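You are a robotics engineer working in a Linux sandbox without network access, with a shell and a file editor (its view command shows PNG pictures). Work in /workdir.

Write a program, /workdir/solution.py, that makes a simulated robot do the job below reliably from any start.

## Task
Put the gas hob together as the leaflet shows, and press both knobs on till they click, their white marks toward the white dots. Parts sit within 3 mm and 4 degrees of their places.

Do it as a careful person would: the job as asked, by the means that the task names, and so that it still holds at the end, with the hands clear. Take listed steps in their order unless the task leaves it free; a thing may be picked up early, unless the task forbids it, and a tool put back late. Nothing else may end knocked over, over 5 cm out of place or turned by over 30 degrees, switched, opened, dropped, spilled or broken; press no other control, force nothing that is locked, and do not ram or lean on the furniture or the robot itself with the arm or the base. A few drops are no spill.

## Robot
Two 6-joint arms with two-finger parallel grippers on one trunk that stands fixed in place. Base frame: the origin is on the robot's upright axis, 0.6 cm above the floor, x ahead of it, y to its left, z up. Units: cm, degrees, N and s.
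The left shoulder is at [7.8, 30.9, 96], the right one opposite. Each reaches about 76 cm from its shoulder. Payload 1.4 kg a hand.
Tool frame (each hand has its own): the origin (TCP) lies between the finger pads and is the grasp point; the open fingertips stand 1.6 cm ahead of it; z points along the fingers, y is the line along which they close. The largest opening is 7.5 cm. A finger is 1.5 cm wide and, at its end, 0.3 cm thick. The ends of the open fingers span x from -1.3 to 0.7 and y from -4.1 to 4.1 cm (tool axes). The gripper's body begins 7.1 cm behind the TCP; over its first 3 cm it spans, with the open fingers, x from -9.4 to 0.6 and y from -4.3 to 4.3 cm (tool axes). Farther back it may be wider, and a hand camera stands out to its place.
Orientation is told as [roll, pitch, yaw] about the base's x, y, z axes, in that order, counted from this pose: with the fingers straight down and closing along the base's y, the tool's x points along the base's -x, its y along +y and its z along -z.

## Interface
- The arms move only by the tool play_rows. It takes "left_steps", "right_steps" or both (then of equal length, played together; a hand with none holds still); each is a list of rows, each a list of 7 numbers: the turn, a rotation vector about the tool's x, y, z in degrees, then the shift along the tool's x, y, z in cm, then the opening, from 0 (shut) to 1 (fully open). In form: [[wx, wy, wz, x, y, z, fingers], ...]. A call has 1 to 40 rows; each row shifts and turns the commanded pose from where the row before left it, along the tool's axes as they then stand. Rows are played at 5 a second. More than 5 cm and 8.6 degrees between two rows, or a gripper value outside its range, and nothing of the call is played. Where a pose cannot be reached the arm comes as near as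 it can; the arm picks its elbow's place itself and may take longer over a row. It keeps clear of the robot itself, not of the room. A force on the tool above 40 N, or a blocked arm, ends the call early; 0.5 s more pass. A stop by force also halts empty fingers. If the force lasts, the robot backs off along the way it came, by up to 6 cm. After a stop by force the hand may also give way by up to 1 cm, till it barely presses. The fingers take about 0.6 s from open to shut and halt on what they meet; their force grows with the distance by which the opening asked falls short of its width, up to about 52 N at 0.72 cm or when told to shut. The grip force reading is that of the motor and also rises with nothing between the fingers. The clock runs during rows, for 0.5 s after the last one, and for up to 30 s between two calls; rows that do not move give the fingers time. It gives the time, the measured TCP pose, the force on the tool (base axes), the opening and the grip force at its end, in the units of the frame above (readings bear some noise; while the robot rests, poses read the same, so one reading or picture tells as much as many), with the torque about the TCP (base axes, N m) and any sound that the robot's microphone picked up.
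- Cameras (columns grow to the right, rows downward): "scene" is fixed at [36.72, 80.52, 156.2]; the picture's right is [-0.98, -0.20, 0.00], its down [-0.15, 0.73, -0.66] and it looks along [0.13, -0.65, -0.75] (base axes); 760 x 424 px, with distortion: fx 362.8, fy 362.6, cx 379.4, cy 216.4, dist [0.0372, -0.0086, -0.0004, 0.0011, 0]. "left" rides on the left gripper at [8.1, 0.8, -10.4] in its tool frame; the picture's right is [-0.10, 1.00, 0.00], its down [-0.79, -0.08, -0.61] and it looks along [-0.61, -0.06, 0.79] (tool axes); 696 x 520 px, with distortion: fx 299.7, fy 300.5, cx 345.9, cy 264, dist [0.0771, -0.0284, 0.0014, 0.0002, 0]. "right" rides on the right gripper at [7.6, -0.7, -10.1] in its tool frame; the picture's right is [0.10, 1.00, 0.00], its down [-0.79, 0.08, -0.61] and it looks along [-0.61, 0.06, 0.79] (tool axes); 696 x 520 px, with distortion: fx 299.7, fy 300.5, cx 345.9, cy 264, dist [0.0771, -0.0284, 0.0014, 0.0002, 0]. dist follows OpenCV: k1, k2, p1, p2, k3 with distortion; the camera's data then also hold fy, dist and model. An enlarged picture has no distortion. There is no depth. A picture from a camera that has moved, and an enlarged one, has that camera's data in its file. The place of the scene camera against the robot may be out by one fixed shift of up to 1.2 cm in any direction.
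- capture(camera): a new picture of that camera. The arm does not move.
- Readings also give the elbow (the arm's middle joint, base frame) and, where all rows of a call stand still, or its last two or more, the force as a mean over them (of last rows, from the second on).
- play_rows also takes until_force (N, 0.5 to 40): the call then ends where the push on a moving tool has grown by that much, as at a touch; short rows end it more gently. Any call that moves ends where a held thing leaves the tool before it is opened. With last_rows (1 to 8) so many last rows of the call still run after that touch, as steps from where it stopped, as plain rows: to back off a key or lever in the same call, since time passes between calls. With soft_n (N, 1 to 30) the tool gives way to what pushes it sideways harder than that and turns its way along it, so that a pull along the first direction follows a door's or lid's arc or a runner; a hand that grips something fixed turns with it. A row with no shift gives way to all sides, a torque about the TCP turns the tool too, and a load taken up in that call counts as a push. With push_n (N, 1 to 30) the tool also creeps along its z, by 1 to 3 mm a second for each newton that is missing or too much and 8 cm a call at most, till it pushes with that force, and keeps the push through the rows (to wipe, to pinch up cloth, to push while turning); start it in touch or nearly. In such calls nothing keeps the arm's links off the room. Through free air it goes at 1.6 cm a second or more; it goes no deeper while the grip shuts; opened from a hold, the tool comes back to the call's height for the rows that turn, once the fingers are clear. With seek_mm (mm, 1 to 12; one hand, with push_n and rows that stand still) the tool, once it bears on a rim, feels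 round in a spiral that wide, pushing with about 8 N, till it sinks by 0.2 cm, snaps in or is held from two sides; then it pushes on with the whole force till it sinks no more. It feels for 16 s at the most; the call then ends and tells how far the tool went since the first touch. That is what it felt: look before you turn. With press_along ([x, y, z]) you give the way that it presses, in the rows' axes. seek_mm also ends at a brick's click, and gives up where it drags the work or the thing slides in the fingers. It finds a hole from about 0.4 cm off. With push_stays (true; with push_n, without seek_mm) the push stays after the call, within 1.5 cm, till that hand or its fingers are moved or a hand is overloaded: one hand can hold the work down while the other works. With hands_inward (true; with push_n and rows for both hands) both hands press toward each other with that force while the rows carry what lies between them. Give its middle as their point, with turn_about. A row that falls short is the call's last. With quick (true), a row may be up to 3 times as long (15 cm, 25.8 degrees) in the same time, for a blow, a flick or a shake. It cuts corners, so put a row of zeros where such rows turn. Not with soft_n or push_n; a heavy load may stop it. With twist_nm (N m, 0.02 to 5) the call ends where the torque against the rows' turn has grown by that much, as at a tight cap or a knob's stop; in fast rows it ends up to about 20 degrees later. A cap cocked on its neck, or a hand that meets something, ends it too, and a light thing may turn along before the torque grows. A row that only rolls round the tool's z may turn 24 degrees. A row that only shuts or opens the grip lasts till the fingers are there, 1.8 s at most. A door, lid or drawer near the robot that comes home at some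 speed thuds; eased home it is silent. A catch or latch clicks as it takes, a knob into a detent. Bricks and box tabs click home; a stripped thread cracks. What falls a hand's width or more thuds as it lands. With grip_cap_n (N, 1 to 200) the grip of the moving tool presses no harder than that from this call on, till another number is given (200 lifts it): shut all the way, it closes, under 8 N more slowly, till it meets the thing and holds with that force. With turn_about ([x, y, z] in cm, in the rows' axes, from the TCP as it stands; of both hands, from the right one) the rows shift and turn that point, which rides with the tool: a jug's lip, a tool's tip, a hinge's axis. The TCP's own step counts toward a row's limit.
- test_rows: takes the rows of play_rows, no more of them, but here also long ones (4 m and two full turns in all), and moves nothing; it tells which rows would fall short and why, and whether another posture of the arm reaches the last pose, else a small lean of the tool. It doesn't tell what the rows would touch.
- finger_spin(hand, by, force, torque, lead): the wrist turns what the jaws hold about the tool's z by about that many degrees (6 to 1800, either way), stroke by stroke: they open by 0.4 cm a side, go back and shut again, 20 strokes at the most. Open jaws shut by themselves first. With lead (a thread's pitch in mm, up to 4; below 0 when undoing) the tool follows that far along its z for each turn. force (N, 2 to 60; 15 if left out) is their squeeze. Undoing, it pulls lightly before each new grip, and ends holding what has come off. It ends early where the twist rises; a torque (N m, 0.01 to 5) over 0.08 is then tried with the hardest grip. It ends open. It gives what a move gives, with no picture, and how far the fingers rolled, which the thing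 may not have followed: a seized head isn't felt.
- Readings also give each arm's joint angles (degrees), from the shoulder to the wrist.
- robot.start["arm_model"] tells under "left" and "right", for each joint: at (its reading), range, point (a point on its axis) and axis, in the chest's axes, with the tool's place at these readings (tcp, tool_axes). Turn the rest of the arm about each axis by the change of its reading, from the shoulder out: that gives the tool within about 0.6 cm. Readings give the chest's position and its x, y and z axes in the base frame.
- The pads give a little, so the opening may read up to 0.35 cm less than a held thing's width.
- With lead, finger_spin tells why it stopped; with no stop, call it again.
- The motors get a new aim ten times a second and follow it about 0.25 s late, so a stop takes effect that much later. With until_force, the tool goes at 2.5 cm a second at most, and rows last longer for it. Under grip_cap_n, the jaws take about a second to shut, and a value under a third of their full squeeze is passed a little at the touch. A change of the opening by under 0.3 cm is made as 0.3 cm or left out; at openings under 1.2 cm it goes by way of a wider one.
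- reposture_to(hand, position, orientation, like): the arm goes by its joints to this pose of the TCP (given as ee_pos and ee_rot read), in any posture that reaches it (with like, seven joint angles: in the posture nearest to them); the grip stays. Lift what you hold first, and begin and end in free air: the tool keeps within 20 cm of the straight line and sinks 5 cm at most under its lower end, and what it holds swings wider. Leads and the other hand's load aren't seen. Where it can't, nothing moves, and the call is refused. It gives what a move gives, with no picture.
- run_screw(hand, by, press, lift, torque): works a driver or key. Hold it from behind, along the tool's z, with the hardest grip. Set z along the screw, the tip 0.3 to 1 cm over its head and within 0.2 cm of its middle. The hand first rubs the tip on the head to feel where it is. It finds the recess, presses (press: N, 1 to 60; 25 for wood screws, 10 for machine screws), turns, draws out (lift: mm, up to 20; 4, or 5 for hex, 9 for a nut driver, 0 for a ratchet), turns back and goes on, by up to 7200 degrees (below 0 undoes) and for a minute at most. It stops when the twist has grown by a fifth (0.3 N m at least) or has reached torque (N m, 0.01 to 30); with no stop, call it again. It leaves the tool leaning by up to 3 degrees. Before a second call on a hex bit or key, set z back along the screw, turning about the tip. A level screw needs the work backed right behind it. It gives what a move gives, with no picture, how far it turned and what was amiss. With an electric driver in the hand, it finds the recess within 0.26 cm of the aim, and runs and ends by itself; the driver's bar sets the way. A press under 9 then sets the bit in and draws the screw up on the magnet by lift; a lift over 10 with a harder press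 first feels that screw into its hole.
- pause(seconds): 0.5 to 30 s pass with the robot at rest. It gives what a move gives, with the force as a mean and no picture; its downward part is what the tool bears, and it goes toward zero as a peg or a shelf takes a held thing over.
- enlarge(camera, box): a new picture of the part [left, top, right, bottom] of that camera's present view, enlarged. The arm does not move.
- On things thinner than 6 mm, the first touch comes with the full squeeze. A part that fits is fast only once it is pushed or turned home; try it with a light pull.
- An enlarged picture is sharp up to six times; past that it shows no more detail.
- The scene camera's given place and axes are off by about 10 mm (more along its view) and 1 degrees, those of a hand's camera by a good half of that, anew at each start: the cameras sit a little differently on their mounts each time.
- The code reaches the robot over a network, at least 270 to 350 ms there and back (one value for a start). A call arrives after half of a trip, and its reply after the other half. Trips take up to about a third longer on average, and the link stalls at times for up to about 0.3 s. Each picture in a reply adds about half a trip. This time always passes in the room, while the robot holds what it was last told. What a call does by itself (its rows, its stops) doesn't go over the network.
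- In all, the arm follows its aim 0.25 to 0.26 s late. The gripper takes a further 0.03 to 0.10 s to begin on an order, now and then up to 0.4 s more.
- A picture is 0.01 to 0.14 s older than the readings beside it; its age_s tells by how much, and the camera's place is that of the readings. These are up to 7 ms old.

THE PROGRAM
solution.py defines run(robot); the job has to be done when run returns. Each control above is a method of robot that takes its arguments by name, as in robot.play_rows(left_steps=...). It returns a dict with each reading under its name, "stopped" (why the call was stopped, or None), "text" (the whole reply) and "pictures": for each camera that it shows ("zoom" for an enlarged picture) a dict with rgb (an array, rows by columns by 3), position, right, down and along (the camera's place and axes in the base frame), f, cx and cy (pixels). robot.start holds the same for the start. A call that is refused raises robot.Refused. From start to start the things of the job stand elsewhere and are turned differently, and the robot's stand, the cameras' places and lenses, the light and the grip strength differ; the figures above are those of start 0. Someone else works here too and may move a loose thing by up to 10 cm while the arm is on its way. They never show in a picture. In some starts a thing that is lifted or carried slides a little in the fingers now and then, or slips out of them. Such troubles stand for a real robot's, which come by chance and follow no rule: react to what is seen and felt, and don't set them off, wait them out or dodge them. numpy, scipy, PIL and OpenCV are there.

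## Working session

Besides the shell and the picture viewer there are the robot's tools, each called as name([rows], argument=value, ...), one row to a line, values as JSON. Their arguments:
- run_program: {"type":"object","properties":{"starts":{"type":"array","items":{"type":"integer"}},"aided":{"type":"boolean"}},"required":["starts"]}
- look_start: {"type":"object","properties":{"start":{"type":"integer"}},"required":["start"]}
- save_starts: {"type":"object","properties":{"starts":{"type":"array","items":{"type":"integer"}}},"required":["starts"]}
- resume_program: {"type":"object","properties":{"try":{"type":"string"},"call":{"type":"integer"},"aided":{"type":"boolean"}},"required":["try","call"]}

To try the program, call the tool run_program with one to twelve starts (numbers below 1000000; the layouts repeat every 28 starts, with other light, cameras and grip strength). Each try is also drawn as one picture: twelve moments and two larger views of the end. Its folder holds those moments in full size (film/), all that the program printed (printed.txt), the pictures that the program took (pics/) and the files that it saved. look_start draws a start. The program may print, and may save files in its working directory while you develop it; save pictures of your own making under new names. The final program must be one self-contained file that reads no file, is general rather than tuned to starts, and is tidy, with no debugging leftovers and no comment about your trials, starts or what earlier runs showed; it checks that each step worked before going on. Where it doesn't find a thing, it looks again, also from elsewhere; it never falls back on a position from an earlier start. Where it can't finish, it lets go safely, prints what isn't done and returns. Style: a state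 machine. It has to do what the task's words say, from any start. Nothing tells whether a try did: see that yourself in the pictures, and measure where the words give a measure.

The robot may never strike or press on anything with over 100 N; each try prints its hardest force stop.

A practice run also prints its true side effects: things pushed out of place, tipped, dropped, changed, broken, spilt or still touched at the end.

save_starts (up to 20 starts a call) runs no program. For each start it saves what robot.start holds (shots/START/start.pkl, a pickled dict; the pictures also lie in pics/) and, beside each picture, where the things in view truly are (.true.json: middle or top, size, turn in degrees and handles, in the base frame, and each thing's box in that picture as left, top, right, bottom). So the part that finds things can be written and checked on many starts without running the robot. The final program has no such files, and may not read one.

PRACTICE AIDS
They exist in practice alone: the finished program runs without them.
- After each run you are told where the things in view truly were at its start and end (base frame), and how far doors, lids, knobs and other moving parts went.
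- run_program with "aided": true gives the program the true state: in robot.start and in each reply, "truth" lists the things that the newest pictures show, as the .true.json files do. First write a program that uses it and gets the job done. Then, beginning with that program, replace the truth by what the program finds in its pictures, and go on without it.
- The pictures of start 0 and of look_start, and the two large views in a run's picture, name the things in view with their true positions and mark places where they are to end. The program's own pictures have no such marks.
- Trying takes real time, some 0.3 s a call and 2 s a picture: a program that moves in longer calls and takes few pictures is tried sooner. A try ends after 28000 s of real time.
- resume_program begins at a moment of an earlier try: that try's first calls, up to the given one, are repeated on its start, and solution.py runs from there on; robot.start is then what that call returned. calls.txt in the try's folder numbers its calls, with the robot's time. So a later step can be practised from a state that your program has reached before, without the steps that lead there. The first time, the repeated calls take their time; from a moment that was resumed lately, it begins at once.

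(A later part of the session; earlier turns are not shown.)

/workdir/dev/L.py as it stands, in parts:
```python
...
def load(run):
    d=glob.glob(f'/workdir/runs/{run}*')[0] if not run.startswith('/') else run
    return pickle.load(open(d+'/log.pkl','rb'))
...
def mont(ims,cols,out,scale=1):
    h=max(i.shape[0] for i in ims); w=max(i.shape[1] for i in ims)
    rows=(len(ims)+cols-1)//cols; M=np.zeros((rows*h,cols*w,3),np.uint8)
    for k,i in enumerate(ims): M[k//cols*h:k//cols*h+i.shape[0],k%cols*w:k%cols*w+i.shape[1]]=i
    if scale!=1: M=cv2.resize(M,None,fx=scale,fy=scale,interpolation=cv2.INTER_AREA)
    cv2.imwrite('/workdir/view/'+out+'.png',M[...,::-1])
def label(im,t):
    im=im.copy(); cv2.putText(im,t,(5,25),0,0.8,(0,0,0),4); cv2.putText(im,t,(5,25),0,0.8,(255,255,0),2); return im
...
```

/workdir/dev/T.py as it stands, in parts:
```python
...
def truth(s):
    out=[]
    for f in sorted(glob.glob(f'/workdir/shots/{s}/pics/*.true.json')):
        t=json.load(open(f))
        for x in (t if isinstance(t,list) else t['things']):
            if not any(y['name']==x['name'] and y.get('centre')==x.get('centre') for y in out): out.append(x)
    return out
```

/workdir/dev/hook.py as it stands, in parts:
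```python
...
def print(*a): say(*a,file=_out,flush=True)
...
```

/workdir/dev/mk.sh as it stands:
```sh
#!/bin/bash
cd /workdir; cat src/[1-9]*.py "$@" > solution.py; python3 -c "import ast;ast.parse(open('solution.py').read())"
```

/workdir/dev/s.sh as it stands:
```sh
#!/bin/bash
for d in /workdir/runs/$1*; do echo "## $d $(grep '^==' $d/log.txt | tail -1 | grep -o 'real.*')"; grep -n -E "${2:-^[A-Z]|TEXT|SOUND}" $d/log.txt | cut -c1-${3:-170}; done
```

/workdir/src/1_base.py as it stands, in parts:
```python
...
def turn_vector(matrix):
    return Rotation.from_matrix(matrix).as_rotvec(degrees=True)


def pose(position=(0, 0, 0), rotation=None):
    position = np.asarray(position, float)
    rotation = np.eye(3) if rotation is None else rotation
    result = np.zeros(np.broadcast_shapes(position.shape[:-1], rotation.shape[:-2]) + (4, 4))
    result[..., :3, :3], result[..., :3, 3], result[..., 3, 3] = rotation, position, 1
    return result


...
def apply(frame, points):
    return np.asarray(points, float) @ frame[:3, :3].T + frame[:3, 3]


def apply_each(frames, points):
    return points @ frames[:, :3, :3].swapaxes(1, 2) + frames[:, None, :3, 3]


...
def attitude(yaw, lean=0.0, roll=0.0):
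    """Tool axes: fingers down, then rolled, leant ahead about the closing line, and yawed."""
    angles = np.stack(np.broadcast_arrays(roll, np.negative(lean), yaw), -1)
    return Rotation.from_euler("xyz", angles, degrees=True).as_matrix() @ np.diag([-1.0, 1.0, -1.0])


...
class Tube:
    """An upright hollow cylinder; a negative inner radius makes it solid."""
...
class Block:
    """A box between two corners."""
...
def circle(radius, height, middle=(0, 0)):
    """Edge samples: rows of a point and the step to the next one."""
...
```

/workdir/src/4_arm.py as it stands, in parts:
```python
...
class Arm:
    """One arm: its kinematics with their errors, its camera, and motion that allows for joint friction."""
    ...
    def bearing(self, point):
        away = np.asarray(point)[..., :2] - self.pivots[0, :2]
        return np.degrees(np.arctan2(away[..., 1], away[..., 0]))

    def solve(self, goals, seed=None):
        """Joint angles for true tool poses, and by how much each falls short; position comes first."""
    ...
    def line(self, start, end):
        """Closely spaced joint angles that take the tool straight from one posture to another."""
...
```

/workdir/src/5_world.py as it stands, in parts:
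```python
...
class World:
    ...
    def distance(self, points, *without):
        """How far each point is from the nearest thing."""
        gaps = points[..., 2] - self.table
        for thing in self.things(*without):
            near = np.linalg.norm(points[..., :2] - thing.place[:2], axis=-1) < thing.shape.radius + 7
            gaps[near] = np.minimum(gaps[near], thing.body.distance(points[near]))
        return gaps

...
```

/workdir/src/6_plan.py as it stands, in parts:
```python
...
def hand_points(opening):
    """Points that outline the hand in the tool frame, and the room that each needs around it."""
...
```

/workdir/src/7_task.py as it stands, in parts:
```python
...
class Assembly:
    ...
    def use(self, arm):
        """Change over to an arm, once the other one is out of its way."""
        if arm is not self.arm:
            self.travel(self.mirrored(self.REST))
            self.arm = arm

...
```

```bash
cd /workdir && cat > dev/l.sh <<'EOF'
#!/bin/bash
sed -n "$2,$3p" /workdir/runs/$1/log.txt | sed -e 's/  */ /g' -e 's/<[a-z_<>]*//' -e 's/\[ /[/g' -e 's/ [0-9.]*s$//' -e 's/ (.* burner)//' | cut -c1-${4:-160}
EOF
chmod +x dev/l.sh; dev/l.sh 017_start13 565 612; echo; dev/l.sh 017_start8 340 378; echo;  dev/l.sh 017_start4 545 600
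```

```text
 fit#352 p152 pan support refit sc 0.80 n 449 d [-0.76 -0.96 0.09 0.09 0.09 -0.13]
 SEATED pan support [0.16 -0.17 -0.06] 0.2 -0.0
== choose left pan support t875.0 real985
== locate left knob t875.0 real985
 keys {'left hand out of reach, approached as far as the arm can'}
 fit#353 p153 hob sight sc 0.68 n 449 d [-0.07 0.08 -0.01 -0.06 0.09 -0. ]
 fit#354 p153 tray refit sc 0.92 n 195 d [0.07 -0.02 0.15 -0.19 0.1 -0.02]
 fit#355 p153 knob refit sc 0.71 n 182 d [-0.19 0.21 -0.71 0.32 -0.09 0.15]
 fit#356 p154 knob refit sc 0.71 n 408 d [0.77 -0.46 1.46 0. 0.02 0.03]
== plan left knob t880.2 real991
 grasp left 0 [0. -8. 0.] 2.3 False part [23.27 29.59 75.13] 0.7
== pick left knob t880.2 real991
 fit#357 p155 hob sight sc 0.76 n 447 d [0.14 -0.19 -0.1 -0.17 -0.02 0.09]
 fit#358 p155 knob refit sc 0.73 n 214 d [-0.23 0.37 -0.96 0.17 -0.09 -0.05]
 open 2.8 -> 2.78
 fit#359 p156 knob refit sc 0.72 n 410 d [0.17 0.2 1.15 0.01 0.02 0.03]
 nudge 8 [0.06 1.54 3.88 -1.66 1.56 -1.67] -> [-1.85 -2.79 9.64 -2.68 4.32 -3.43] 33.9 F[-0.3 0.8 -1.2] t904.4
 fit#360 p157 knob refit sc 0.74 n 404 d [-0.42 -0.4 -0.52 0.07 0.01 -0.11]
 nudge 8 [-0.1 1.46 3.74 -1.77 1.58 -1.59] -> [-2.4 -5.01 9.94 -2.37 3.99 -2.59] 32.4 F[-1. 1.1 -1.4] t921.6
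 fit#361 p158 knob refit sc 0.71 n 406 d [-0.12 -0.05 -4.48 -0.22 -0.11 -0.03]
 nudge 8 [-2.72 -4.94 5.46 -2.59 3.88 -2.62] -> [-3.47 -7.39 10.38 -3.08 4.86 -4.06] 58.0 F[-0.7 1.3 -1. ] t934.1
 open 0.0 -> 0.0
PICK: the fingers do not hold the knob
== recover left knob t935.7 real1077
 open 2.8 -> 2.81
 open 7.5 -> 7.49
== choose left knob t942.1 real1090
== locate left knob t942.1 real1090
 fit#362 p159 hob sight sc 0.62 n 450 d [-0.13 0.03 -0.09 0.05 0.35 0.08]
 fit#363 p159 hob sight sc 0.65 n 450 d [-0.06 0.23 -0.17 0.04 0.42 0.21]
 fit#364 p159 tray refit sc 0.95 n 182 d [-0.06 -0.21 0.1 -0.03 -0.28 -0.15]
 fit#365 p159 knob refit sc 0.73 n 185 d [-0.22 0.18 -0.39 0.09 -0.27 -0.19]
 fit#366 p160 knob refit sc 0.70 n 408 d [0.6 -1.07 1.52 0.03 0.02 -0.03]
== plan left knob t945.4 real1098
 grasp left 0 [0. -8. 0.] 2.4 False part [23.25 29.1 74.84] 0.9
== pick left knob t945.4 real1098
 fit#367 p161 hob sight sc 0.72 n 437 d [0.1 0.28 -0.03 -0.16 0.05 0.12]
 fit#368 p161 knob refit sc 0.77 n 220 d [-0.22 0.31 -1.21 0.1 0.03 -0.04]
 open 2.8 -> 2.81
 fit#369 p162 knob refit sc 0.74 n 409 d [0.04 -0.01 0.91 0. -0. 0.04]
 nudge 8 [-0.09 1.3 4.96 -1.76 1.81 -1.76] -> [-2.46 -2.37 13.99 -3.53 6.06 -4.49] 46.7 F[-0.3 -0.2 -1.1] t971.0
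 fit#370 p163 knob refit sc 0.74 n 394 d [0.2 0.73 -0.28 -0.05 0.06 -0.14]
 nudge 8 [-0.3 1.48 4.87 -1.98 1.74 -1.72] -> [-4.7 -6.61 13.38 -2.33 4.86 -3.99] 49.9 F[-1.5 1.9 -0.9] t988.5
 fit#371 p164 knob refit sc 0.70 n 404 d [0. 0.17 -4.66 -0.11 -0.16 0.08]
 nudge 8 [-4.93 -6.23 8.73 -2.43 4.7 -3.91] -> [-5.77 -7.04 16.23 -3.55 8.11 -6.07] 86.7 F[-1.1 1.5 -0.2] t1000.8
 open 0.0 -> 0.0
PICK: the fingers do not hold the knob
== recover left knob t1002.4 real1187

 open 2.1 -> 2.08
 open 7.5 -> 7.48
 fit#270 p60 hob sight sc 0.74 n 450 d [0.06 0.02 -0.05 -0.05 -0.07 0.04]
 fit#271 p61 large burner base refit sc 0.81 n 450 d [-0.08 -1.34 0. 0.05 -0.07 -0.11]
 SEATED large burner base [0.06 -0.07 -0.06] 0.0 -0.0
== choose left large burner base t407.1 real416
== locate left small burner base t407.1 real416
 fit#272 p62 hob sight sc 0.72 n 208 d [-0.18 -0. 0.08 -0.36 -0.16 -0.34]
 fit#273 p62 small burner base refit sc 0.74 n 280 d [-0.08 0.09 0. 0.24 -0.15 0.66]
 fit#274 p63 small burner base refit sc 0.84 n 450 d [-0.08 0.36 0. -0.21 -0.07 0.13]
== plan right small burner base t419.2 real425
 grasp right 2.65 [44. -8. -75.] 15.5 False part [73.65 -6.85 74.67] 0.2
== pick right small burner base t419.2 real427
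 fit#275 p64 hob sight sc 0.97 n 52 d [0. 0.05 0.06 -0.17 0.21 -0.19]
 fit#276 p64 hob sight sc 0.97 n 52 d [0.01 0.07 0.08 -0.17 0.21 -0.2 ]
 fit#277 p64 small burner base refit sc 0.74 n 380 d [0.02 0.25 0. -0.15 0.01 -0.28]
 open 2.5 -> 2.48
 fit#278 p65 small burner base refit sc 0.84 n 449 d [-0.09 -0.08 0. 0.01 -0. 0.06]
 nudge 0 [-0.11 0.18 0.02 0.07 0.13 -0.31] -> [-0.11 0.18 0.02 0.07 0.13 -0.31] 1.0 F[0. 0.5 -0.4] t435.4
 fit#279 p66 small burner base refit sc 0.82 n 449 d [-0.03 0.04 0. -0.05 -0.1 -0.07]
 nudge 8 [-0.11 0.43 -0.2 0.03 -0.07 -0.45] -> [-0.03 0.16 0.16 0.14 0.14 -0.04] 1.3 F[-0.9 -1.6 0.2] t451.6
 fit#280 p67 small burner base refit sc 0.80 n 449 d [-0. 0. 0. 0.03 -0.21 -0.02]
 nudge 8 [-0.03 0.16 0.16 0.17 -0.06 -0.06] -> [0.38 0.26 0.24 0.15 0.02 -0.03] 1.1 F[2. 0.7 -0.2] t464.5
 open 0.0 -> 0.0
PICK: the fingers do not hold the small burner base
== recover right small burner base t466.2 real457
 open 2.5 -> 2.5
 open 7.5 -> 7.48
== choose right small burner base t473.6 real461
== locate right small burner base t473.6 real461
 fit#281 p68 hob sight sc 0.77 n 206 d [-0.06 -0.03 -0.05 -0.04 -0.02 -0.19]
 fit#282 p68 small burner base refit sc 0.24 n 277 d [-0.13 0.34 0. 0.08 -0.36 -0.13]
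 fit#283 p68 small burner base _seek sc 0.72 n 213 d [-0.13 0.44 -0. 0.19 0.14 -0.1 ]
 fit#284 p68 small burner base _seek sc 0.26 n 278 d [0.05 0.22 -0. 0.06 -0.05 -0.02]
 fit#285 p68 small burner base _seek sc 0.17 n 449 d [0.28 -0.28 -0. -0.12 -0.01 0.09]
 fit#286 p69 small burner base refit sc 0.83 n 450 d [0.19 -0.04 -0. 0.36 0.13 -0.15]
== plan right small burner base t480.1 real469
PLAN: no way to grasp the small burner base
== recover right small burner base t480.1 real471

 open 7.5 -> 7.51
 open 7.5 -> 7.51
 fit#386 p115 hob sight sc 0.76 n 450 d [-0.01 -0.03 0.08 -0.03 0.01 0.01]
 fit#387 p116 large burner cap refit sc 0.88 n 177 d [1.04 0.41 0. 0. 0.01 -0.26]
 SEATED large burner cap [-0.02 0.05 0.05] 0.1 -0.0
== choose left large burner cap t684.8 real832
== locate left small burner cap t684.8 real832
 fit#388 p117 hob sight sc 0.72 n 446 d [-0.06 -0.07 0.15 0.17 0.18 -0.07]
 fit#389 p117 small burner cap refit sc 0.63 n 93 d [0.01 0.11 -0. -0.09 -0.1 -0.06]
 fit#390 p118 small burner cap refit sc 0.68 n 194 d [0.05 0.1 -0. 0.01 0.02 0.02]
== plan right small burner cap t695.8 real842
 grasp right 0 [-0. -22. 15.] 1.5 False part [45.78 -22.51 73.68] 0.2
== pick right small burner cap t695.8 real843
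 fit#391 p119 hob sight sc 0.65 n 439 d [0.19 0.01 0.11 -0.02 -0.32 0.1 ]
 fit#392 p119 small burner cap refit sc 0.79 n 109 d [0. -0.05 0. 0.01 -0.05 -0.04]
 open 5.9 -> 5.89
 fit#393 p120 small burner cap refit sc 0.71 n 194 d [-0.14 -0.03 0. -0.03 -0.03 0.08]
 nudge 1 [0.26 -0.53 -0.09 0.33 0.12 0.02] -> [0.01 0.23 -0.05 0.01 -0.03 -0.05] 0.2 F[0.3 0.1 -0.6] t709.1
 fit#394 p121 small burner cap refit sc 0.68 n 194 d [-0.06 0.32 -0. -0.06 0.08 0.02]
 nudge 4 [0.03 0.05 -0.02 0.04 -0.03 -0.12] -> [-0.01 0.03 0.04 0.05 -0. -0.06] 0.8 F[1.5 0.2 0. ] t718.0
 fit#395 p122 small burner cap refit sc 0.65 n 194 d [-0.01 -0.09 0. -0. 0.02 0.02]
 nudge 0 [-0.03 -0.06 0.04 0.04 0.02 -0.05] -> [-0.03 -0.06 0.04 0.04 0.02 -0.05] 0.7 F[1.5 0.2 0. ] t718.0
 open 0.0 -> 0.0
PICK: the fingers do not hold the small burner cap
== recover right small burner cap t720.6 real865
 open 5.9 -> 5.94
 open 7.5 -> 7.51
== choose right small burner cap t727.0 real869
== locate right small burner cap t727.0 real869
 fit#396 p123 hob sight sc 0.71 n 449 d [-0.04 -0.03 0.12 0.16 0.17 -0.15]
 fit#397 p123 small burner cap refit sc 0.03 n 92 d [-0.01 0.01 0. 0.01 0.01 -0.01]
 fit#398 p123 small burner cap _seek sc 0.24 n 110 d [0.04 0. -0. -0.11 -0.05 -0.03]
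 fit#399 p123 small burner cap _seek sc 0.32 n 53 d [0.02 0.03 -0. -0. -0.1 -0.02]
 fit#400 p123 small burner cap _seek sc 0.26 n 63 d [0.02 0.03 -0. 0.03 -0.16 0. ]
 fit#401 p123 small burner cap _seek sc 0.36 n 84 d [-0.09 0.07 0. -0.04 0.01 -0.17]
 fit#402 p124 hob sight sc 0.73 n 427 d [-0.04 0.1 0.04 0.13 -0.08 -0.08]
 fit#403 p124 small burner cap refit sc 0.11 n 93 d [-0.03 -0.04 -0. -0.26 0.39 0.11]
 fit#404 p124 small burner cap _seek sc 0.24 n 87 d [0. -0.04 0. -0.11 0.13 0.11]
 fit#405 p124 small burner cap _seek sc 0.31 n 95 d [0.01 0.01 -0. -0.1 0.02 0.02]
 fit#406 p125 hob sight sc 0.75 n 446 d [-0.03 -0.11 0.26 0.11 0.02 -0.01]
 fit#407 p125 tray refit sc 0.92 n 196 d [0.19 -0.26 0.41 -0.05 -1.29 0.13]
 fit#408 p125 pan support refit sc 0.52 n 449 d [0.61 0.46 1.86 0.16 -1.66 0.49]
 fit#409 p125 knob refit sc 0.25 n 158 d [0.01 0.01 3.05 0.03 0.63 -0.14]
 fit#410 p125 small burner cap refit sc 0.00 n 93 d [0. 0. 0. 0. -0. 0.]
 fit#411 p125 knob _seek sc 0.64 n 237 d [0.14 0.01 -8.78 0.02 0.07 0.11]
 fit#412 p125 knob _seek sc 0.63 n 237 d [0.12 -0.1 -38.28 0.02 0.07 0.1 ]
 fit#413 p125 knob _seek sc 0.36 n 227 d [-0.09 0.01 -3.77 -0. -0.01 -0.08]
 fit#414 p125 knob _seek sc 0.38 n 215 d [0.03 0.08 5.97 0. 0.02 -0.02]
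 fit#415 p125 knob _seek sc 0.37 n 230 d [-0.16 0.12 7.22 0.01 0.04 0.03]
 fit#416 p125 knob _seek sc 0.73 n 241 d [0.06 0.01 20.64 0.02 0.07 0.11]
 fit#417 p125 knob _seek sc 0.73 n 241 d [0.05 -0.03 -9.01 0.02 0.07 0.1 ]
 fit#418 p125 knob _seek sc 0.73 n 241 d [0.04 -0.09 -38.64 0.02 0.06 0.09]
 fit#419 p125 knob _seek sc 0.36 n 226 d [-0.03 0.07 -2.41 0. 0. -0.06]
 fit#420 p125 knob _seek sc 0.38 n 214 d [-0.08 -0. -3.82 -0.01 -0.01 -0.08]
 fit#421 p125 knob _seek sc 0.38 n 234 d [-0.13 0.12 8.54 0.02 0.06 0.09]
 fit#422 p125 knob _seek sc 0.64 n 237 d [0.16 0.07 20.8 0.02 0.07 0.11]
```

```bash
cd /workdir && cat dev/v.py; python3 dev/v.py 017_start4 0.7 2 391 395 397 405; cp view/a.png view/b.png; python3 dev/v.py 017_start8 0.7 2 277 279 280 283; grep -n " tray " runs/017_start4/log.txt | sed -e 's/  */ /g' | cut -c1-130 | tail -22
```

```text
# view fits: v.py run scale cols id id ...
exec(open('/workdir/dev/L.py').read())
L=load(sys.argv[1]); ims=[]
for k in map(int,sys.argv[4:]):
    f=L['log'][k]; p=pic(L,f['no']); ims.append(label(dots(cv2.resize(p.rgb,(696,520)),f['px']*696/p.size[0],r=1),f"{k} {f['name']} {f['score']:.2f}"))
mont(ims,int(sys.argv[3]),'a',float(sys.argv[2]))
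82: fit#73 p19 tray _seek<scan<scan_from sc 0.46 n 317 d [ 0.06 -0.04 2.86 0.49 -0.02 0.03] 0.1s
83: fit#74 p19 tray _seek<scan<scan_from sc 0.46 n 317 d [ 0.06 -0.04 2.86 0.49 -0.02 0.03] 0.1s
146: fit#137 p20 tray _seek<scan<scan_from sc 0.97 n 294 d [-0.38 -0.32 -2.66 0.03 0.12 -0.31] 0.1s
147: fit#138 p20 tray _seek<scan<scan_from sc 0.71 n 353 d [-0.16 0.02 1.39 -0.03 0.13 -0.13] 0.1s
229: fit#220 p22 tray _seek<scan<scan_from sc 0.95 n 300 d [-0.12 -0.07 0.95 0.28 -0.34 -0.41] 0.1s
230: fit#221 p22 tray _seek<scan<scan_from sc 0.64 n 253 d [ 0.25 -0.36 1.02 0.23 -0.24 -0.31] 0.1s
235: fit#224 p23 tray refit<scan<locate sc 0.98 n 218 d [ 0.04 -0.04 -0.3 -0.05 0.31 0.14] 0.1s
464: fit#348 p88 tray refit<scan<locate sc 0.98 n 193 d [ 0.19 0.5 0.14 0.05 -0. 0.14] 0.1s
585: fit#407 p125 tray refit<scan<locate sc 0.92 n 196 d [ 0.19 -0.26 0.41 -0.05 -1.29 0.13] 0.1s
634: fit#455 p127 tray refit<scan<scan_from sc 0.95 n 308 d [-0.21 0.3 -0.03 0.82 -0.36 -0.43] 0.1s
645: fit#464 p128 tray refit<scan<locate sc 0.97 n 198 d [-0.29 0.07 0.05 0.32 -0.1 0.02] 0.1s
654: fit#470 p130 tray refit<scan<pick sc 0.95 n 166 d [-0.1 -0.13 -0.26 -0.29 0.08 0.02] 0.1s
685: fit#484 p141 tray refit<scan<locate sc 0.98 n 227 d [ 0.38 0.36 0.13 -0.17 0.09 0.05] 0.1s
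694: fit#490 p143 tray refit<scan<pick sc 0.96 n 266 d [-0.11 -0.34 0.17 0.28 -0.21 0.04] 0.1s
726: fit#505 p154 tray refit<scan<locate sc 0.96 n 264 d [ 0.6 -0.2 0.25 -0.06 0.47 -0.08] 0.1s
734: fit#510 p156 tray refit<scan<pick sc 0.97 n 274 d [ 0.1 0.04 0.12 -0.01 0.08 -0.01] 0.1s
764: fit#523 p167 tray refit<scan<locate sc 0.98 n 255 d [-0.52 -0.21 -0. -0.06 0.11 -0.06] 0.1s
805: fit#539 p180 tray refit<scan<locate sc 0.97 n 265 d [-0.06 0.27 -0.14 -0.12 0.01 -0.08] 0.1s
812: fit#543 p182 tray refit<scan<pick sc 0.91 n 281 d [-0.08 -0.08 0.21 0.06 0.04 0.08] 0.1s
830: fit#550 p187 tray refit<scan<locate sc 0.97 n 257 d [ 0.02 0.11 -0.11 0.02 0.01 -0.1 ] 0.1s
838: fit#555 p189 tray refit<scan<pick sc 0.95 n 200 d [ 0.17 -0.26 0.02 0. -0.12 -0.25] 0.1s
```

View /workdir/view/b.png

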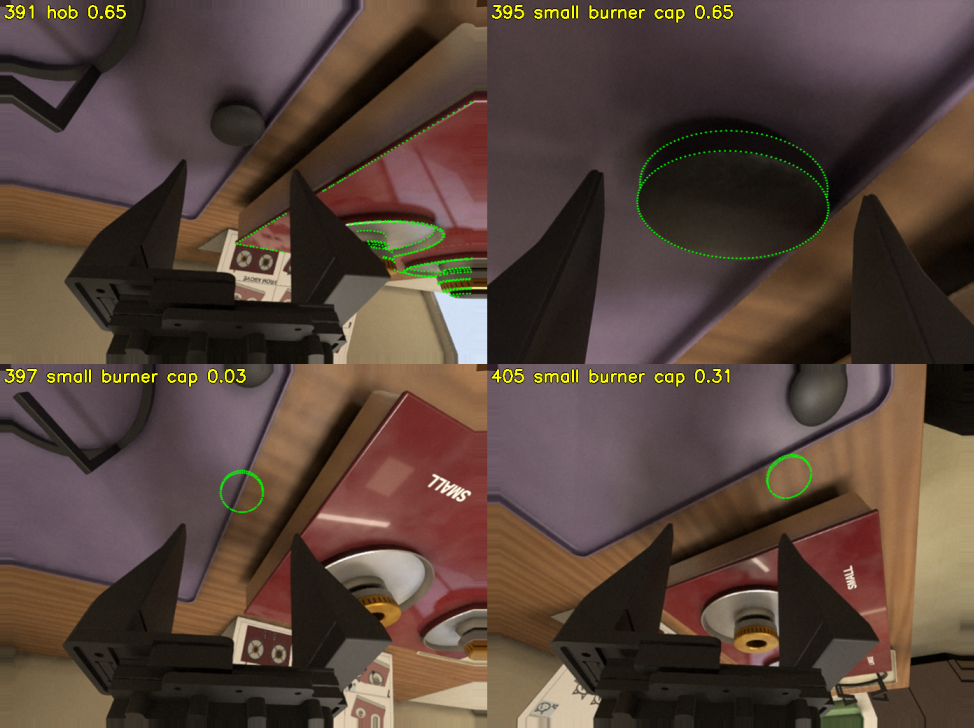

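View /workdir/view/a.png

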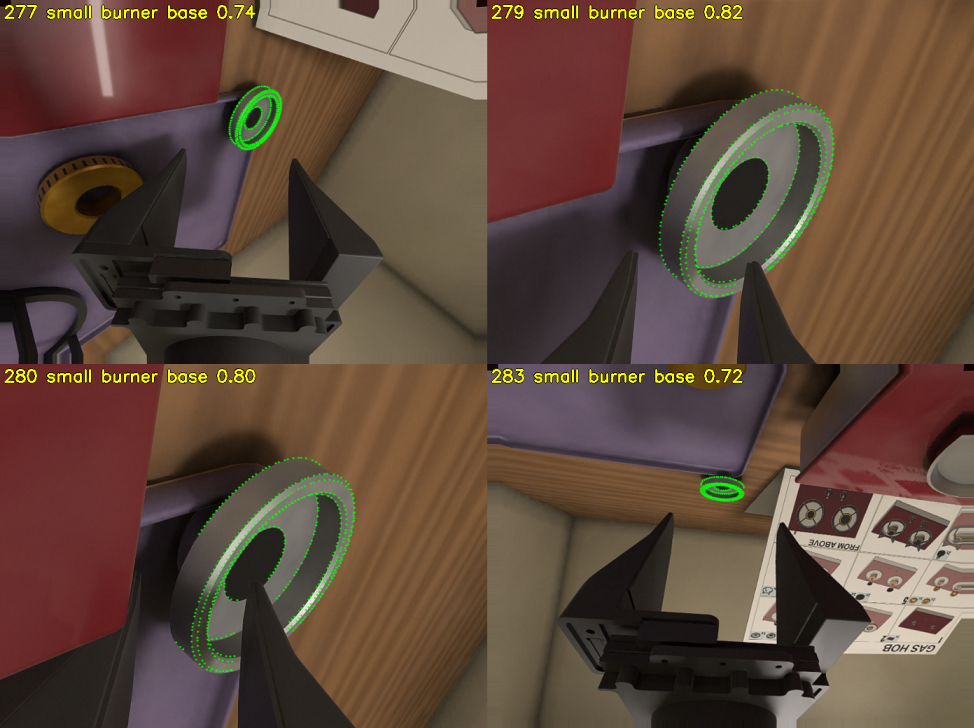

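```bash
cd /workdir && cat > dev/e10.py <<'EOF'

import pickle
def run(robot):
    out=[]; shown=set()
    for side in ('left','right'):
        arm=Arm(robot,side); rng=np.random.default_rng(1)
        n=0
        while n<(330 if side=='left' else 60):
            p=np.array([rng.uniform(14,30),arm.sign*rng.uniform(0,55),rng.choice([76,77,80,84,88,92])]); yaw=arm.bearing(p)+rng.uniform(-100,100); lean=rng.uniform(-15,30)
            g=pose(p,attitude(yaw,lean)); q,s=arm.solve(g)
            if s>0.05: continue
            n+=1
            now=arm.aim; row=np.r_[turn_vector(now[:3,:3].T@g[:3,:3]),(g[:3,3]-now[:3,3])@now[:3,:3],1].tolist()
            try: r=robot.test_rows(**{side+'_steps':[row]})
            except robot.Refused as e: print(e); continue
            out.append((side,p,yaw,lean,q,{k:v for k,v in r.items() if k!='pictures'}))
    pickle.dump(out,open('t.pkl','wb'))
EOF
dev/mk.sh dev/e10.py
```

```text
(no output)
```

run_program(starts=[13])

```text
start 13: the program ran to its end; ended at 120 s after 392 calls; force stops 0; side effects: none; picture: runs/018_start13/film.png
truly, at the start (base frame, cm): gas hob middle [40.4, 3.2, 78.4], turned -76.0 degrees; drip plate middle [44.8, 47.7, 75.5], turned 102.0 degrees; large burner base middle [59.2, 35.2, 75.8], turned -88.0 degrees; large flame ring middle [41.1, 33.7, 75.8], turned 102.0 degrees; large burner cap middle [31.8, 31.5, 75.7], turned 102.0 degrees; pan support middle [26.2, 43.8, 77.9], turned -78.0 degrees; drip plate middle [65.6, -36.1, 75.5], turned 101.0 degrees; small burner base middle [70.4, -20.5, 76.2], turned -59.0 degrees; small flame ring middle [53.7, -24.4, 75.8], turned -49.0 degrees; small burner cap middle [45.6, -26.6, 75.7], turned 18.0 degrees; pan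 support middle [47.0, -39.8, 77.9], turned -79.0 degrees; gas knob middle [23.6, 29.6, 76.1], turned -113.0 degrees; gas knob middle [37.2, -26.6, 76.1], turned 119.0 degrees; cream burner tray middle [35.9, 41.6, 75.2], turned -78.0 degrees; purple burner tray middle [55.0, -33.9, 75.2], turned -79.0 degrees
truly, at the end (base frame, cm): gas hob middle [40.4, 3.2, 78.4], turned -76.0 degrees; drip plate middle [44.8, 47.7, 75.5], turned 102.0 degrees; large burner base middle [59.2, 35.2, 75.8], turned -88.0 degrees; large flame ring middle [41.1, 33.7, 75.8], turned 102.0 degrees; large burner cap middle [31.8, 31.5, 75.7], turned 102.0 degrees; pan support middle [26.2, 43.8, 77.9], turned -78.0 degrees; drip plate middle [65.6, -36.1, 75.5], turned 101.0 degrees; small burner base middle [70.4, -20.5, 76.2], turned -59.0 degrees; small flame ring middle [53.7, -24.4, 75.8], turned -49.0 degrees; small burner cap middle [45.6, -26.6, 75.7], turned 18.0 degrees; pan support middle [47.0, -39.8, 77.9], turned -79.0 degrees; gas knob middle [23.6, 29.6, 76.1], turned -113.0 degrees; gas knob middle [37.2, -26.6, 76.1], turned 119.0 degrees; cream burner tray middle [35.9, 41.6, 75.2], turned -78.0 degrees; purple burner tray middle [55.0, -33.9, 75.2], turned -79.0 degrees
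```

```bash
cd /workdir && python3 -c "
import pickle,re,collections
o=pickle.load(open('runs/018_start13/t.pkl','rb'))
c=collections.Counter(re.sub(r'-?[0-9.]+','#',x[5]['text'])[:420] for x in o)
for k,v in c.most_common(7): print(v,k)
print(o[0][5]); print([x[5] for x in o if 'itself' in x[5]['text']][:1])
"
```

```text
287 every row is in reach
50 left hand would fall short: row # (row #: the arm would meet the robot's body; short by # cm and # degrees; no clear posture reaches the last pose from here)
34 left hand would fall short: row # (row #: the arm would meet the robot's body; short by # cm and # degrees; no clear posture reaches the last pose from here; it does with the tool turned by [#, #, #] degrees about the base axes)
11 right hand would fall short: row # (row #: the arm would meet the robot's body; short by # cm and # degrees; no clear posture reaches the last pose from here)
5 right hand would fall short: row # (row #: the arm would meet the robot's body; short by # cm and # degrees; no clear posture reaches the last pose from here; it does with the tool turned by [#, #, #] degrees about the base axes)
2 left hand would fall short: row # (row #: the arm would meet the robot's body; short by # cm and # degrees; another posture of the arm reaches the last pose)
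1 right hand would fall short: row # (row #: the arm would meet the robot's body; short by # cm and # degrees; another posture of the arm reaches the last pose)
{'stopped': None, 'text': 'every row is in reach', 'every row is in reach': ''}
[]
```

```bash
cd /workdir && dev/mk.sh dev/hook.py && cat > dev/h1.py <<'EOF'
exec(open('/workdir/dev/L.py').read())
import matplotlib; matplotlib.use('Agg')
EOF
cat > dev/h1.py <<'EOF'
exec(open('/workdir/dev/L.py').read())
o=pickle.load(open('runs/018_start13/t.pkl','rb'))
bad=np.array(['short' in x[5]['text'] for x in o])
T=np.array([pose(x[1]*[1,1 if x[0]=='left' else -1,1],attitude(x[2]*(1 if x[0]=='left' else -1),x[3])) for x in o]); Q=np.array([x[4] for x in o])
P,room=hand_points(7.5); W=apply_each(T,P)
best=[]
for R in np.arange(2,10,.5):
  for X in np.arange(8,20,.5):
    for Z in np.arange(84,100,1.):
      d=np.minimum(np.hypot(W[...,0]-7.8,W[...,1]-30.9)-R, Block((-20,-36,0),(X,36,Z)).distance(W))-room
      best.append((((d.min(1)<0)!=bad).sum(),R,X,Z))
print(sorted(best)[:8],bad.sum())
ims=[]
for z in (76,80,84,88,92):
    im=np.full((600,260,3),255,np.uint8)
    for t,b in zip(T,bad):
        if abs(t[2,3]-z)<1.5:
            c=(255,0,0) if b else (0,160,0); a=t[:2,3]*10-[60,-20]; e=apply(t,(-9,0,-8))[:2]*10-[60,-20]
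            cv2.circle(im,tuple(a.astype(int)),3,c,-1); cv2.line(im,tuple(a.astype(int)),tuple(e.astype(int)),c)
    cv2.circle(im,(18,329),5,(0,0,255),-1); ims.append(label(im,str(z)))
mont(ims,5,'a',0.9)
EOF
python3 dev/h1.py
```

```text
[(np.int64(20), np.float64(2.0), np.float64(16.0), np.float64(84.0)), (np.int64(20), np.float64(2.0), np.float64(16.0), np.float64(85.0)), (np.int64(20), np.float64(3.0), np.float64(16.0), np.float64(84.0)), (np.int64(20), np.float64(3.0), np.float64(16.0), np.float64(85.0)), (np.int64(21), np.float64(2.5), np.float64(16.0), np.float64(84.0)), (np.int64(21), np.float64(2.5), np.float64(16.0), np.float64(85.0)), (np.int64(22), np.float64(2.0), np.float64(16.0), np.float64(86.0)), (np.int64(22), np.float64(2.0), np.float64(16.5), np.float64(84.0))] 103
```

View /workdir/view/a.png

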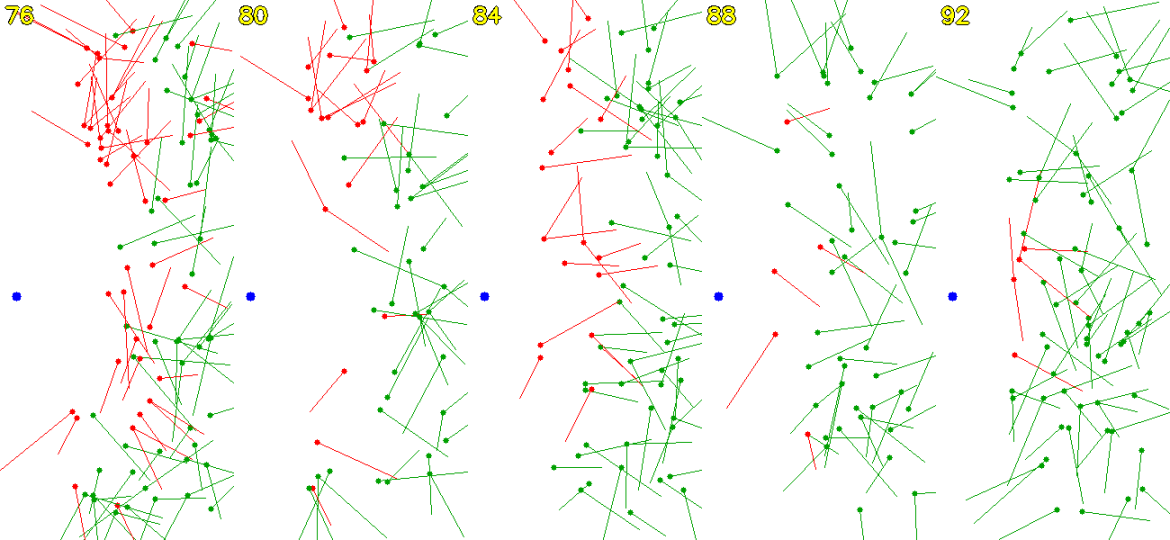

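```bash
cd /workdir && cat > dev/h1.py <<'EOF'
exec(open('/workdir/dev/L.py').read())
from scipy.optimize import differential_evolution
o=pickle.load(open('runs/018_start13/t.pkl','rb'))
bad=np.array(['short' in x[5]['text'] for x in o])
T=np.array([pose(x[1]*[1,1 if x[0]=='left' else -1,1],attitude(x[2]*(1 if x[0]=='left' else -1),x[3])) for x in o]); Q=np.array([x[4] for x in o])
P,room=hand_points(7.5); W=apply_each(T,P)
def D(p):
    R,Zc,X,Y,Z,Zb,X2,Y2=p
    return (np.min([Tube(-1,R,Z,Zc,(7.8,30.9)).distance(W), Block((-20,-Y,Zb),(X,Y,Z)).distance(W),Block((-20,-Y2,0),(X2,Y2,Z)).distance(W)],0)-room).min(1)
def f(p):
    d=D(p); return np.where(bad,3,1)@(1/(1+np.exp(-np.where(bad,d,-d)/0.3)))
for seed in (0,1):
    r=differential_evolution(f,[(1,10),(88,110),(8,20),(30,50),(75,92),(50,80),(8,22),(3,30)],seed=seed,maxiter=40,popsize=8,polish=True)
    d=D(r.x); print(r.x,r.fun,'missed',d[bad&(d>0)],'over',d[~bad&(d<0)])
for k in np.where(bad&(d>0))[0]: print(o[k][:5],o[k][5]['text'][70:130])
EOF
python3 dev/h1.py; python3 - <<'EOF'
import pickle,sys
sys.path.insert(0,'/workdir/dev'); from T import truth
for s in range(28):
    st=pickle.load(open(f'/workdir/shots/{s}/start.pkl','rb')); t=truth(s)
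    print(s,st['chest position'],[x['centre'] for x in t if x['centre'][0]<30], [x['centre'][0] for x in t if 'hob' in x['name']])
EOF
```

```text
[  3.81 107.6   16.3   40.79  84.28  68.53  13.17  21.69] 32.71704125779951 missed [2.01 0.99 0.09 2.15 0.65] over [-1.74 -0.74 -0.61 -0.22 -0.78 -1.89 -2.65 -1.42 -0.08 -1.71 -0.79 -0.03 -0.9  -2.68]
[ 5.93 92.12 16.36 43.54 84.24 62.23 12.03  6.42] 31.789914267119233 missed [1.05 2.04 2.6  0.05 0.05] over [-0.05 -1.02 -1.4  -0.64 -4.01 -1.28 -1.86 -1.38 -0.14 -0.08 -0.97 -0.07 -3.88 -0.3 ]
('left', array([15.81, 25.63, 92.  ]), np.float64(2.2743131417934634), 12.73727059927096, array([ 22.72, -41.23, 143.64,  66.01,  95.34,  24.45])) 's body; short by 6.4 cm and 4.0 degrees; no clear posture r
('left', array([15.47, 11.55, 88.  ]), np.float64(-17.563777280161055), 24.06171430331395, array([ 68.84, -19.31, 143.49,  40.21, 108.55,  48.72])) 's body; short by 16.1 cm and 14.0 degrees; another posture 
('left', array([14.79, 37.48, 92.  ]), np.float64(28.337207843281547), 3.7388976849907216, array([-37.66, -28.91, 139.12,  66.1 ,  89.39,  -9.3 ])) 's body; short by 1.6 cm and 3.0 degrees; no clear posture r
('left', array([20.78, 11.23, 84.  ]), np.float64(-59.55559302671212), 20.952400345687018, array([ 51.18,  -7.49, 145.34,  21.4 ,  87.01,  -7.83])) 's body; short by 0.9 cm and 2.0 degrees; no clear posture r
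('left', array([19.13, 25.41, 88.  ]), np.float64(30.66743397474506), 20.148186671210908, array([ 24.76, -35.31, 150.89,  52.67, 106.48,  53.72])) 's body; short by 7.0 cm and 11.0 degrees; another posture o
0 [-0.0, -0.02, 96.0] [] [52.8]
1 [-0.04, 0.0, 95.98] [[27.0, 50.9, 77.6], [24.0, 34.7, 75.8]] [40.1]
2 [0.03, -0.0, 95.99] [[28.2, 30.8, 74.9]] [41.4]
3 [-0.01, 0.0, 96.01] [[28.6, -33.8, 77.5]] [44.3]
4 [0.01, -0.0, 95.98] [] [49.9]
5 [0.01, 0.01, 95.98] [] [53.0]
6 [0.01, 0.0, 96.02] [[29.6, -33.5, 77.7], [27.1, -19.3, 75.9]] [42.6]
7 [-0.0, 0.02, 96.0] [] [52.7]
8 [0.0, 0.01, 96.0] [[29.7, 38.8, 75.4]] [47.9]
9 [-0.02, 0.0, 96.01] [] [41.2]
10 [0.0, -0.0, 96.01] [] [46.2]
11 [-0.02, -0.01, 96.0] [[29.7, 53.2, 77.4], [27.1, 38.9, 75.5]] [43.8]
12 [0.0, 0.0, 96.0] [[29.7, 47.7, 77.8], [27.9, 32.6, 75.9]] [42.8]
13 [0.0, 0.01, 95.99] [[26.2, 43.8, 77.9], [23.6, 29.6, 76.1]] [40.4]
14 [0.0, 0.01, 96.0] [[28.5, -34.1, 75.9]] [43.0]
15 [-0.0, 0.0, 96.01] [] [47.2]
16 [-0.0, 0.02, 96.02] [] [45.8]
17 [-0.0, -0.01, 96.0] [[24.7, 49.6, 78.3], [22.0, 35.4, 76.5]] [40.0]
18 [-0.0, -0.0, 95.99] [] [43.0]
19 [0.01, -0.01, 96.0] [] [44.8]
20 [0.01, 0.01, 95.97] [] [51.2]
21 [-0.02, -0.02, 96.0] [] [50.0]
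22 [0.0, -0.01, 96.0] [] [47.6]
23 [-0.0, 0.0, 96.0] [] [51.6]
24 [-0.01, 0.0, 96.01] [[29.5, -21.3, 76.3]] [45.6]
25 [0.01, -0.0, 96.01] [] [50.8]
26 [0.01, 0.0, 95.99] [] [47.4]
27 [0.01, -0.01, 95.99] [] [49.1]
```

```bash
cd /workdir && dev/s.sh 017 "push|keys.*reach" 120 | sed -e 's/  */ /g' | grep -v "push [48] "; grep -h SEATED runs/017*/log.txt | sed -e 's/(.* burner)//' -e 's/[][]/ /g' | awk '{n=NF; r=sqrt($(n-4)^2+$(n-3)^2); k=$(n-5); s[k]=s[k] sprintf(" %.2f",r)} END{for(k in s) print k,s[k]}'
```

```text
## /workdir/runs/017_start0 real1517
681: push 10 [-0.02 0.38 -0. -0.11 0.05 -0.54] [ 1.8 -0.3 8.9]
684: push 15 [-0.08 -0.07 -0.04 -0.04 -0.04 -0.24] [ 1.3 -1.3 17.5]
753: push 10 [-0.45 0.17 -0.04 -0.04 -0.04 -0.75] [-1. -3.2 10.3]
## /workdir/runs/017_start13 real1401
569: keys {'left hand out of reach, approached as far as the arm can'}
## /workdir/runs/017_start15 real1297
694: push 10 [ 0.41 0.31 -0.03 -0.15 0.08 -0.69] [ 1.9 -0.2 6.7]
733: push 10 [-0.14 -0.29 -0.13 0.07 -0.14 -0.55] [ 2.2 1.5 14.4]
735: push 15 [ 0.07 -0.28 0.19 -0.1 0.03 -0.14] [ 1.8 -0.1 19. ]
## /workdir/runs/017_start22 real1582
787: push 10 [ 0.68 0.01 0.05 0.05 0.13 -0.75] [-0.7 -1.3 8.9]
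855: push 10 [-0.32 -0.01 -0.11 0.04 -0.13 -0.75] [ 2.2 0.6 10.5]
## /workdir/runs/017_start24 real1286
653: push 10 [ 0.57 0.08 0.18 0.05 0.23 -0.58] [ 0. -0.5 11.3]
656: push 15 [ 0.11 -0.03 0.1 0.03 0.05 -0.14] [-0.1 -0.7 18.9]
699: push 10 [ 0.31 0.4 -0.07 -0.04 0.06 -0.59] [ 0.6 0.4 11.2]
## /workdir/runs/017_start26 real1245
675: push 10 [ 0.42 0.38 -0.03 -0.1 0.03 -0.5 ] [-0.1 0.6 10.4]
678: push 15 [ 0.21 0.03 -0.14 -0.04 -0.02 -0.19] [-0.7 0.3 18.3]
717: push 10 [-0.4 -0.18 -0.07 0.05 -0.16 -0.6 ] [ 0.7 -0.2 10.8]
## /workdir/runs/017_start4 real1614
794: push 10 [ 0.19 0.02 0.12 0. 0.19 -0.65] [ 0.6 -0.8 10.6]
860: push 10 [-0.32 -0.34 -0.15 0.02 -0.16 -0.57] [ 1.1 0.2 11.1]
862: push 15 [ 0.01 -0.32 -0.05 0.01 -0.03 -0.13] [ 0.7 0.8 17.3]
## /workdir/runs/017_start8 real495
cap  0.04 0.08 0.11 0.10 0.13 0.07 0.09 0.02 0.04 0.02 0.15 0.03 0.05 0.02
base  0.04 0.12 0.09 0.06 0.06 0.08 0.16 0.05 0.09 0.08 0.12 0.05 0.06 0.06 0.09
plate  0.16 0.11 0.06 0.09 0.15 0.09 0.08 0.04 0.07 0.16 0.05 0.14 0.01 0.11 0.09 0.10
ring  0.12 0.11 0.04 0.06 0.04 0.06 0.04 0.08 0.09 0.07 0.02 0.11 0.04 0.08
support  0.12 0.11 0.09 0.23 0.08 0.23 0.08 0.16 0.19 0.03 0.05 0.06 0.11 0.11
knob  0.20 0.23 0.21 0.22 0.25 0.21 0.18 0.16 0.18 0.19 0.19 0.19
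```

```bash
cd /workdir && grep -h -E "SEATED (knob|pan)" runs/017*/log.txt | sed -e 's/  */ /g' | sort | cut -c8-; dev/l.sh 017_start22 696 711; dev/l.sh 017_start24 645 664
```

```text
 knob (large burner) [ 0.18 -0.01 -0.13] 0.6 -0.9
 knob (large burner) [ 0.18 0.03 -0.09] 0.8 -0.7
 knob (large burner) [ 0.19 0.04 -0.05] 0.7 -0.2
 knob (large burner) [ 0.19 0.07 -0.02] 0.4 0.7
 knob (large burner) [ 0.2 0.06 -0.03] 0.7 -0.2
 knob (large burner) [ 0.23 0.09 -0.09] 0.3 0.2
 knob (small burner) [ 0.13 0.17 -0.08] 0.8 0.4
 knob (small burner) [ 0.15 0.11 -0.07] 0.6 0.1
 knob (small burner) [ 0.15 0.17 -0.04] 0.6 -0.0
 knob (small burner) [ 0.16 0.04 -0.07] 0.3 0.2
 knob (small burner) [ 0.16 0.11 -0.02] 1.0 -0.2
 knob (small burner) [ 0.16 0.15 -0.08] 0.5 0.7
 pan support (large burner) [ 0.03 0. -0.08] 0.0 -0.3
 pan support (large burner) [ 0.06 -0.01 -0.09] 0.0 -0.0
 pan support (large burner) [ 0.07 -0.09 -0.09] 0.1 -0.2
 pan support (large burner) [ 0.1 0.04 -0.15] 0.1 -0.1
 pan support (large burner) [ 0.16 -0.02 -0.11] 0.3 -0.5
 pan support (large burner) [ 0.16 -0.17 -0.06] 0.2 -0.0
 pan support (large burner) [ 0.23 -0.01 -0.13] 0.2 -0.1
 pan support (small burner) [ 0. -0.09 -0.07] 0.2 -0.1
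 pan support (small burner) [ 0.01 -0.05 -0.07] 0.1 0.2
 pan support (small burner) [ 0.07 -0.04 -0.06] 0.1 -0.1
 pan support (small burner) [ 0.08 -0. -0.1 ] 0.2 -0.2
 pan support (small burner) [ 0.11 -0.16 -0.08] 0.0 -0.1
 pan support (small burner) [-0.02 -0.12 -0.06] 0.1 -0.3
 pan support (small burner) [-0.09 -0.06 -0.07] 0.0 -0.3
== seat left pan support t1003.7 real1071
 fit#474 p156 hob sight sc 0.62 n 449 d [-0.12 -0.05 0.03 -0.03 -0.01 -0.02]
 fit#475 p156 hob sight sc 0.63 n 450 d [-0.33 -0.36 0.11 -0.12 0.02 -0.07]
 fit#476 p157 pan support refit_held sc 0.74 n 450 d [-0.05 0.06 -0.02 0. 0. -0. ]
 nudge 8 [-0.97 -1.4 -0.08 0.16 -0.3 0.13] -> [-0.59 -1.04 0.12 -0.01 -0.05 -0.11] 1.2 F[-1.6 1.6 -2.2] t1023.8
 nudge 4 [-0.59 -1.04 0.12 -0.01 -0.05 -0.66] -> [-0.4 -0.72 0.17 -0.26 0.18 -0.56] 5.6 F[0.6 0.2 -1.6] t1029.7
 nudge 4 [-0.4 -0.72 0.17 -0.23 0.14 -1.21] -> [-0.86 -1.71 -0.17 -0.1 0.06 0.06] 1.4 F[-0.5 0.7 -1.7] t1035.6
 height [0.12 -0.09 -0.01] open 0.55
== inspect left pan support t1035.6 real1144
 open 2.2 -> 2.16
 open 7.5 -> 7.49
 fit#477 p158 hob sight sc 0.63 n 450 d [0.18 0.17 0.01 0. 0.14 0.08]
 fit#478 p159 pan support refit sc 0.79 n 449 d [-0.87 -1.69 0.08 0.15 -0. -0.1 ]
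 fit#479 p160 hob sight sc 0.64 n 449 d [0.15 0.17 0. 0. -0.02 0. ]
 fit#480 p161 pan support refit sc 0.80 n 450 d [-0.04 -0.21 0.05 0.02 0.07 -0. ]
INSPECT: the pan support does not sit right
 fit#407 p167 hob sight sc 0.63 n 450 d [-0.04 0.05 -0.11 -0.02 -0.04 -0.01]
 fit#408 p167 hob sight sc 0.65 n 449 d [0. -0.09 0.13 -0.15 -0.1 -0. ]
 fit#409 p168 knob refit_held sc 0.81 n 329 d [0.11 0.22 0.02 0. -0. 0. ]
 nudge 8 [-0.1 -0.44 -0.06 -0.05 -0.19 -0.29] -> [0.26 -1.02 0.02 -0.02 -0.01 0.12] 1.0 F[0.2 -0.2 0. ] t951.5
 nudge 1 [0.26 -1.02 0.02 -0.02 -0.01 -0.43] -> [-0.11 -1.14 -0.05 -0.06 -0.07 -0.06] 0.9 F[0.8 -0.7 0.1] t952.9
 nudge 4 [-0.11 -1.14 -0.05 -0.06 -0.07 -0.46] -> [-0.37 -1.48 0.11 -0.09 -0.08 0.05] 1.5 F[0.7 0.8 0.5] t958.6
 height [0.09 0.08 0.45] open 1.22
== press left knob t958.6 real1142
 push 10 [0.57 0.08 0.18 0.05 0.23 -0.58] [0. -0.5 11.3]
 SOUND heard snap
 keys {'heard'}
 push 15 [0.11 -0.03 0.1 0.03 0.05 -0.14] [-0.1 -0.7 18.9]
 push 8 [-0.28 -0.13 -0.15 0.01 -0.14 0.11] [-0.3 0.1 5. ]
== inspect left knob t963.4 real1162
 open 2.8 -> 2.86
 open 7.5 -> 7.48
 fit#410 p169 hob sight sc 0.71 n 449 d [-0.11 -0.02 -0.17 -0.06 0.02 -0.02]
 fit#411 p170 knob refit sc 0.63 n 401 d [-1.08 -0.7 -0.69 -0.01 -0.21 0.08]
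 SEATED knob [0.18 0.03 -0.09] 0.8 -0.7
== choose left knob t973.1 real1172
```

```bash
cd /workdir && grep -h SEATED runs/017*/log.txt | sed -e 's/(.* burner)//' -e 's/[][]/ /g' | awk '{n=NF; k=$(n-5); x[k]+=$(n-4); y[k]+=$(n-3); z[k]+=$(n-2); c[k]++} END{for(k in x) print k,x[k]/c[k],y[k]/c[k],z[k]/c[k]}'; python3 dev/v.py 017_start24 0.85 2 406 408 410 411
```

```text
cap -0.0335714 0.00857143 0.0714286
base 0.058 0.004 -0.0366667
plate 0.020625 -0.016875 -0.0475
ring 0.0121429 0.00428571 -0.0607143
support 0.0692857 -0.0557143 -0.0871429
knob 0.173333 0.0858333 -0.0641667
```

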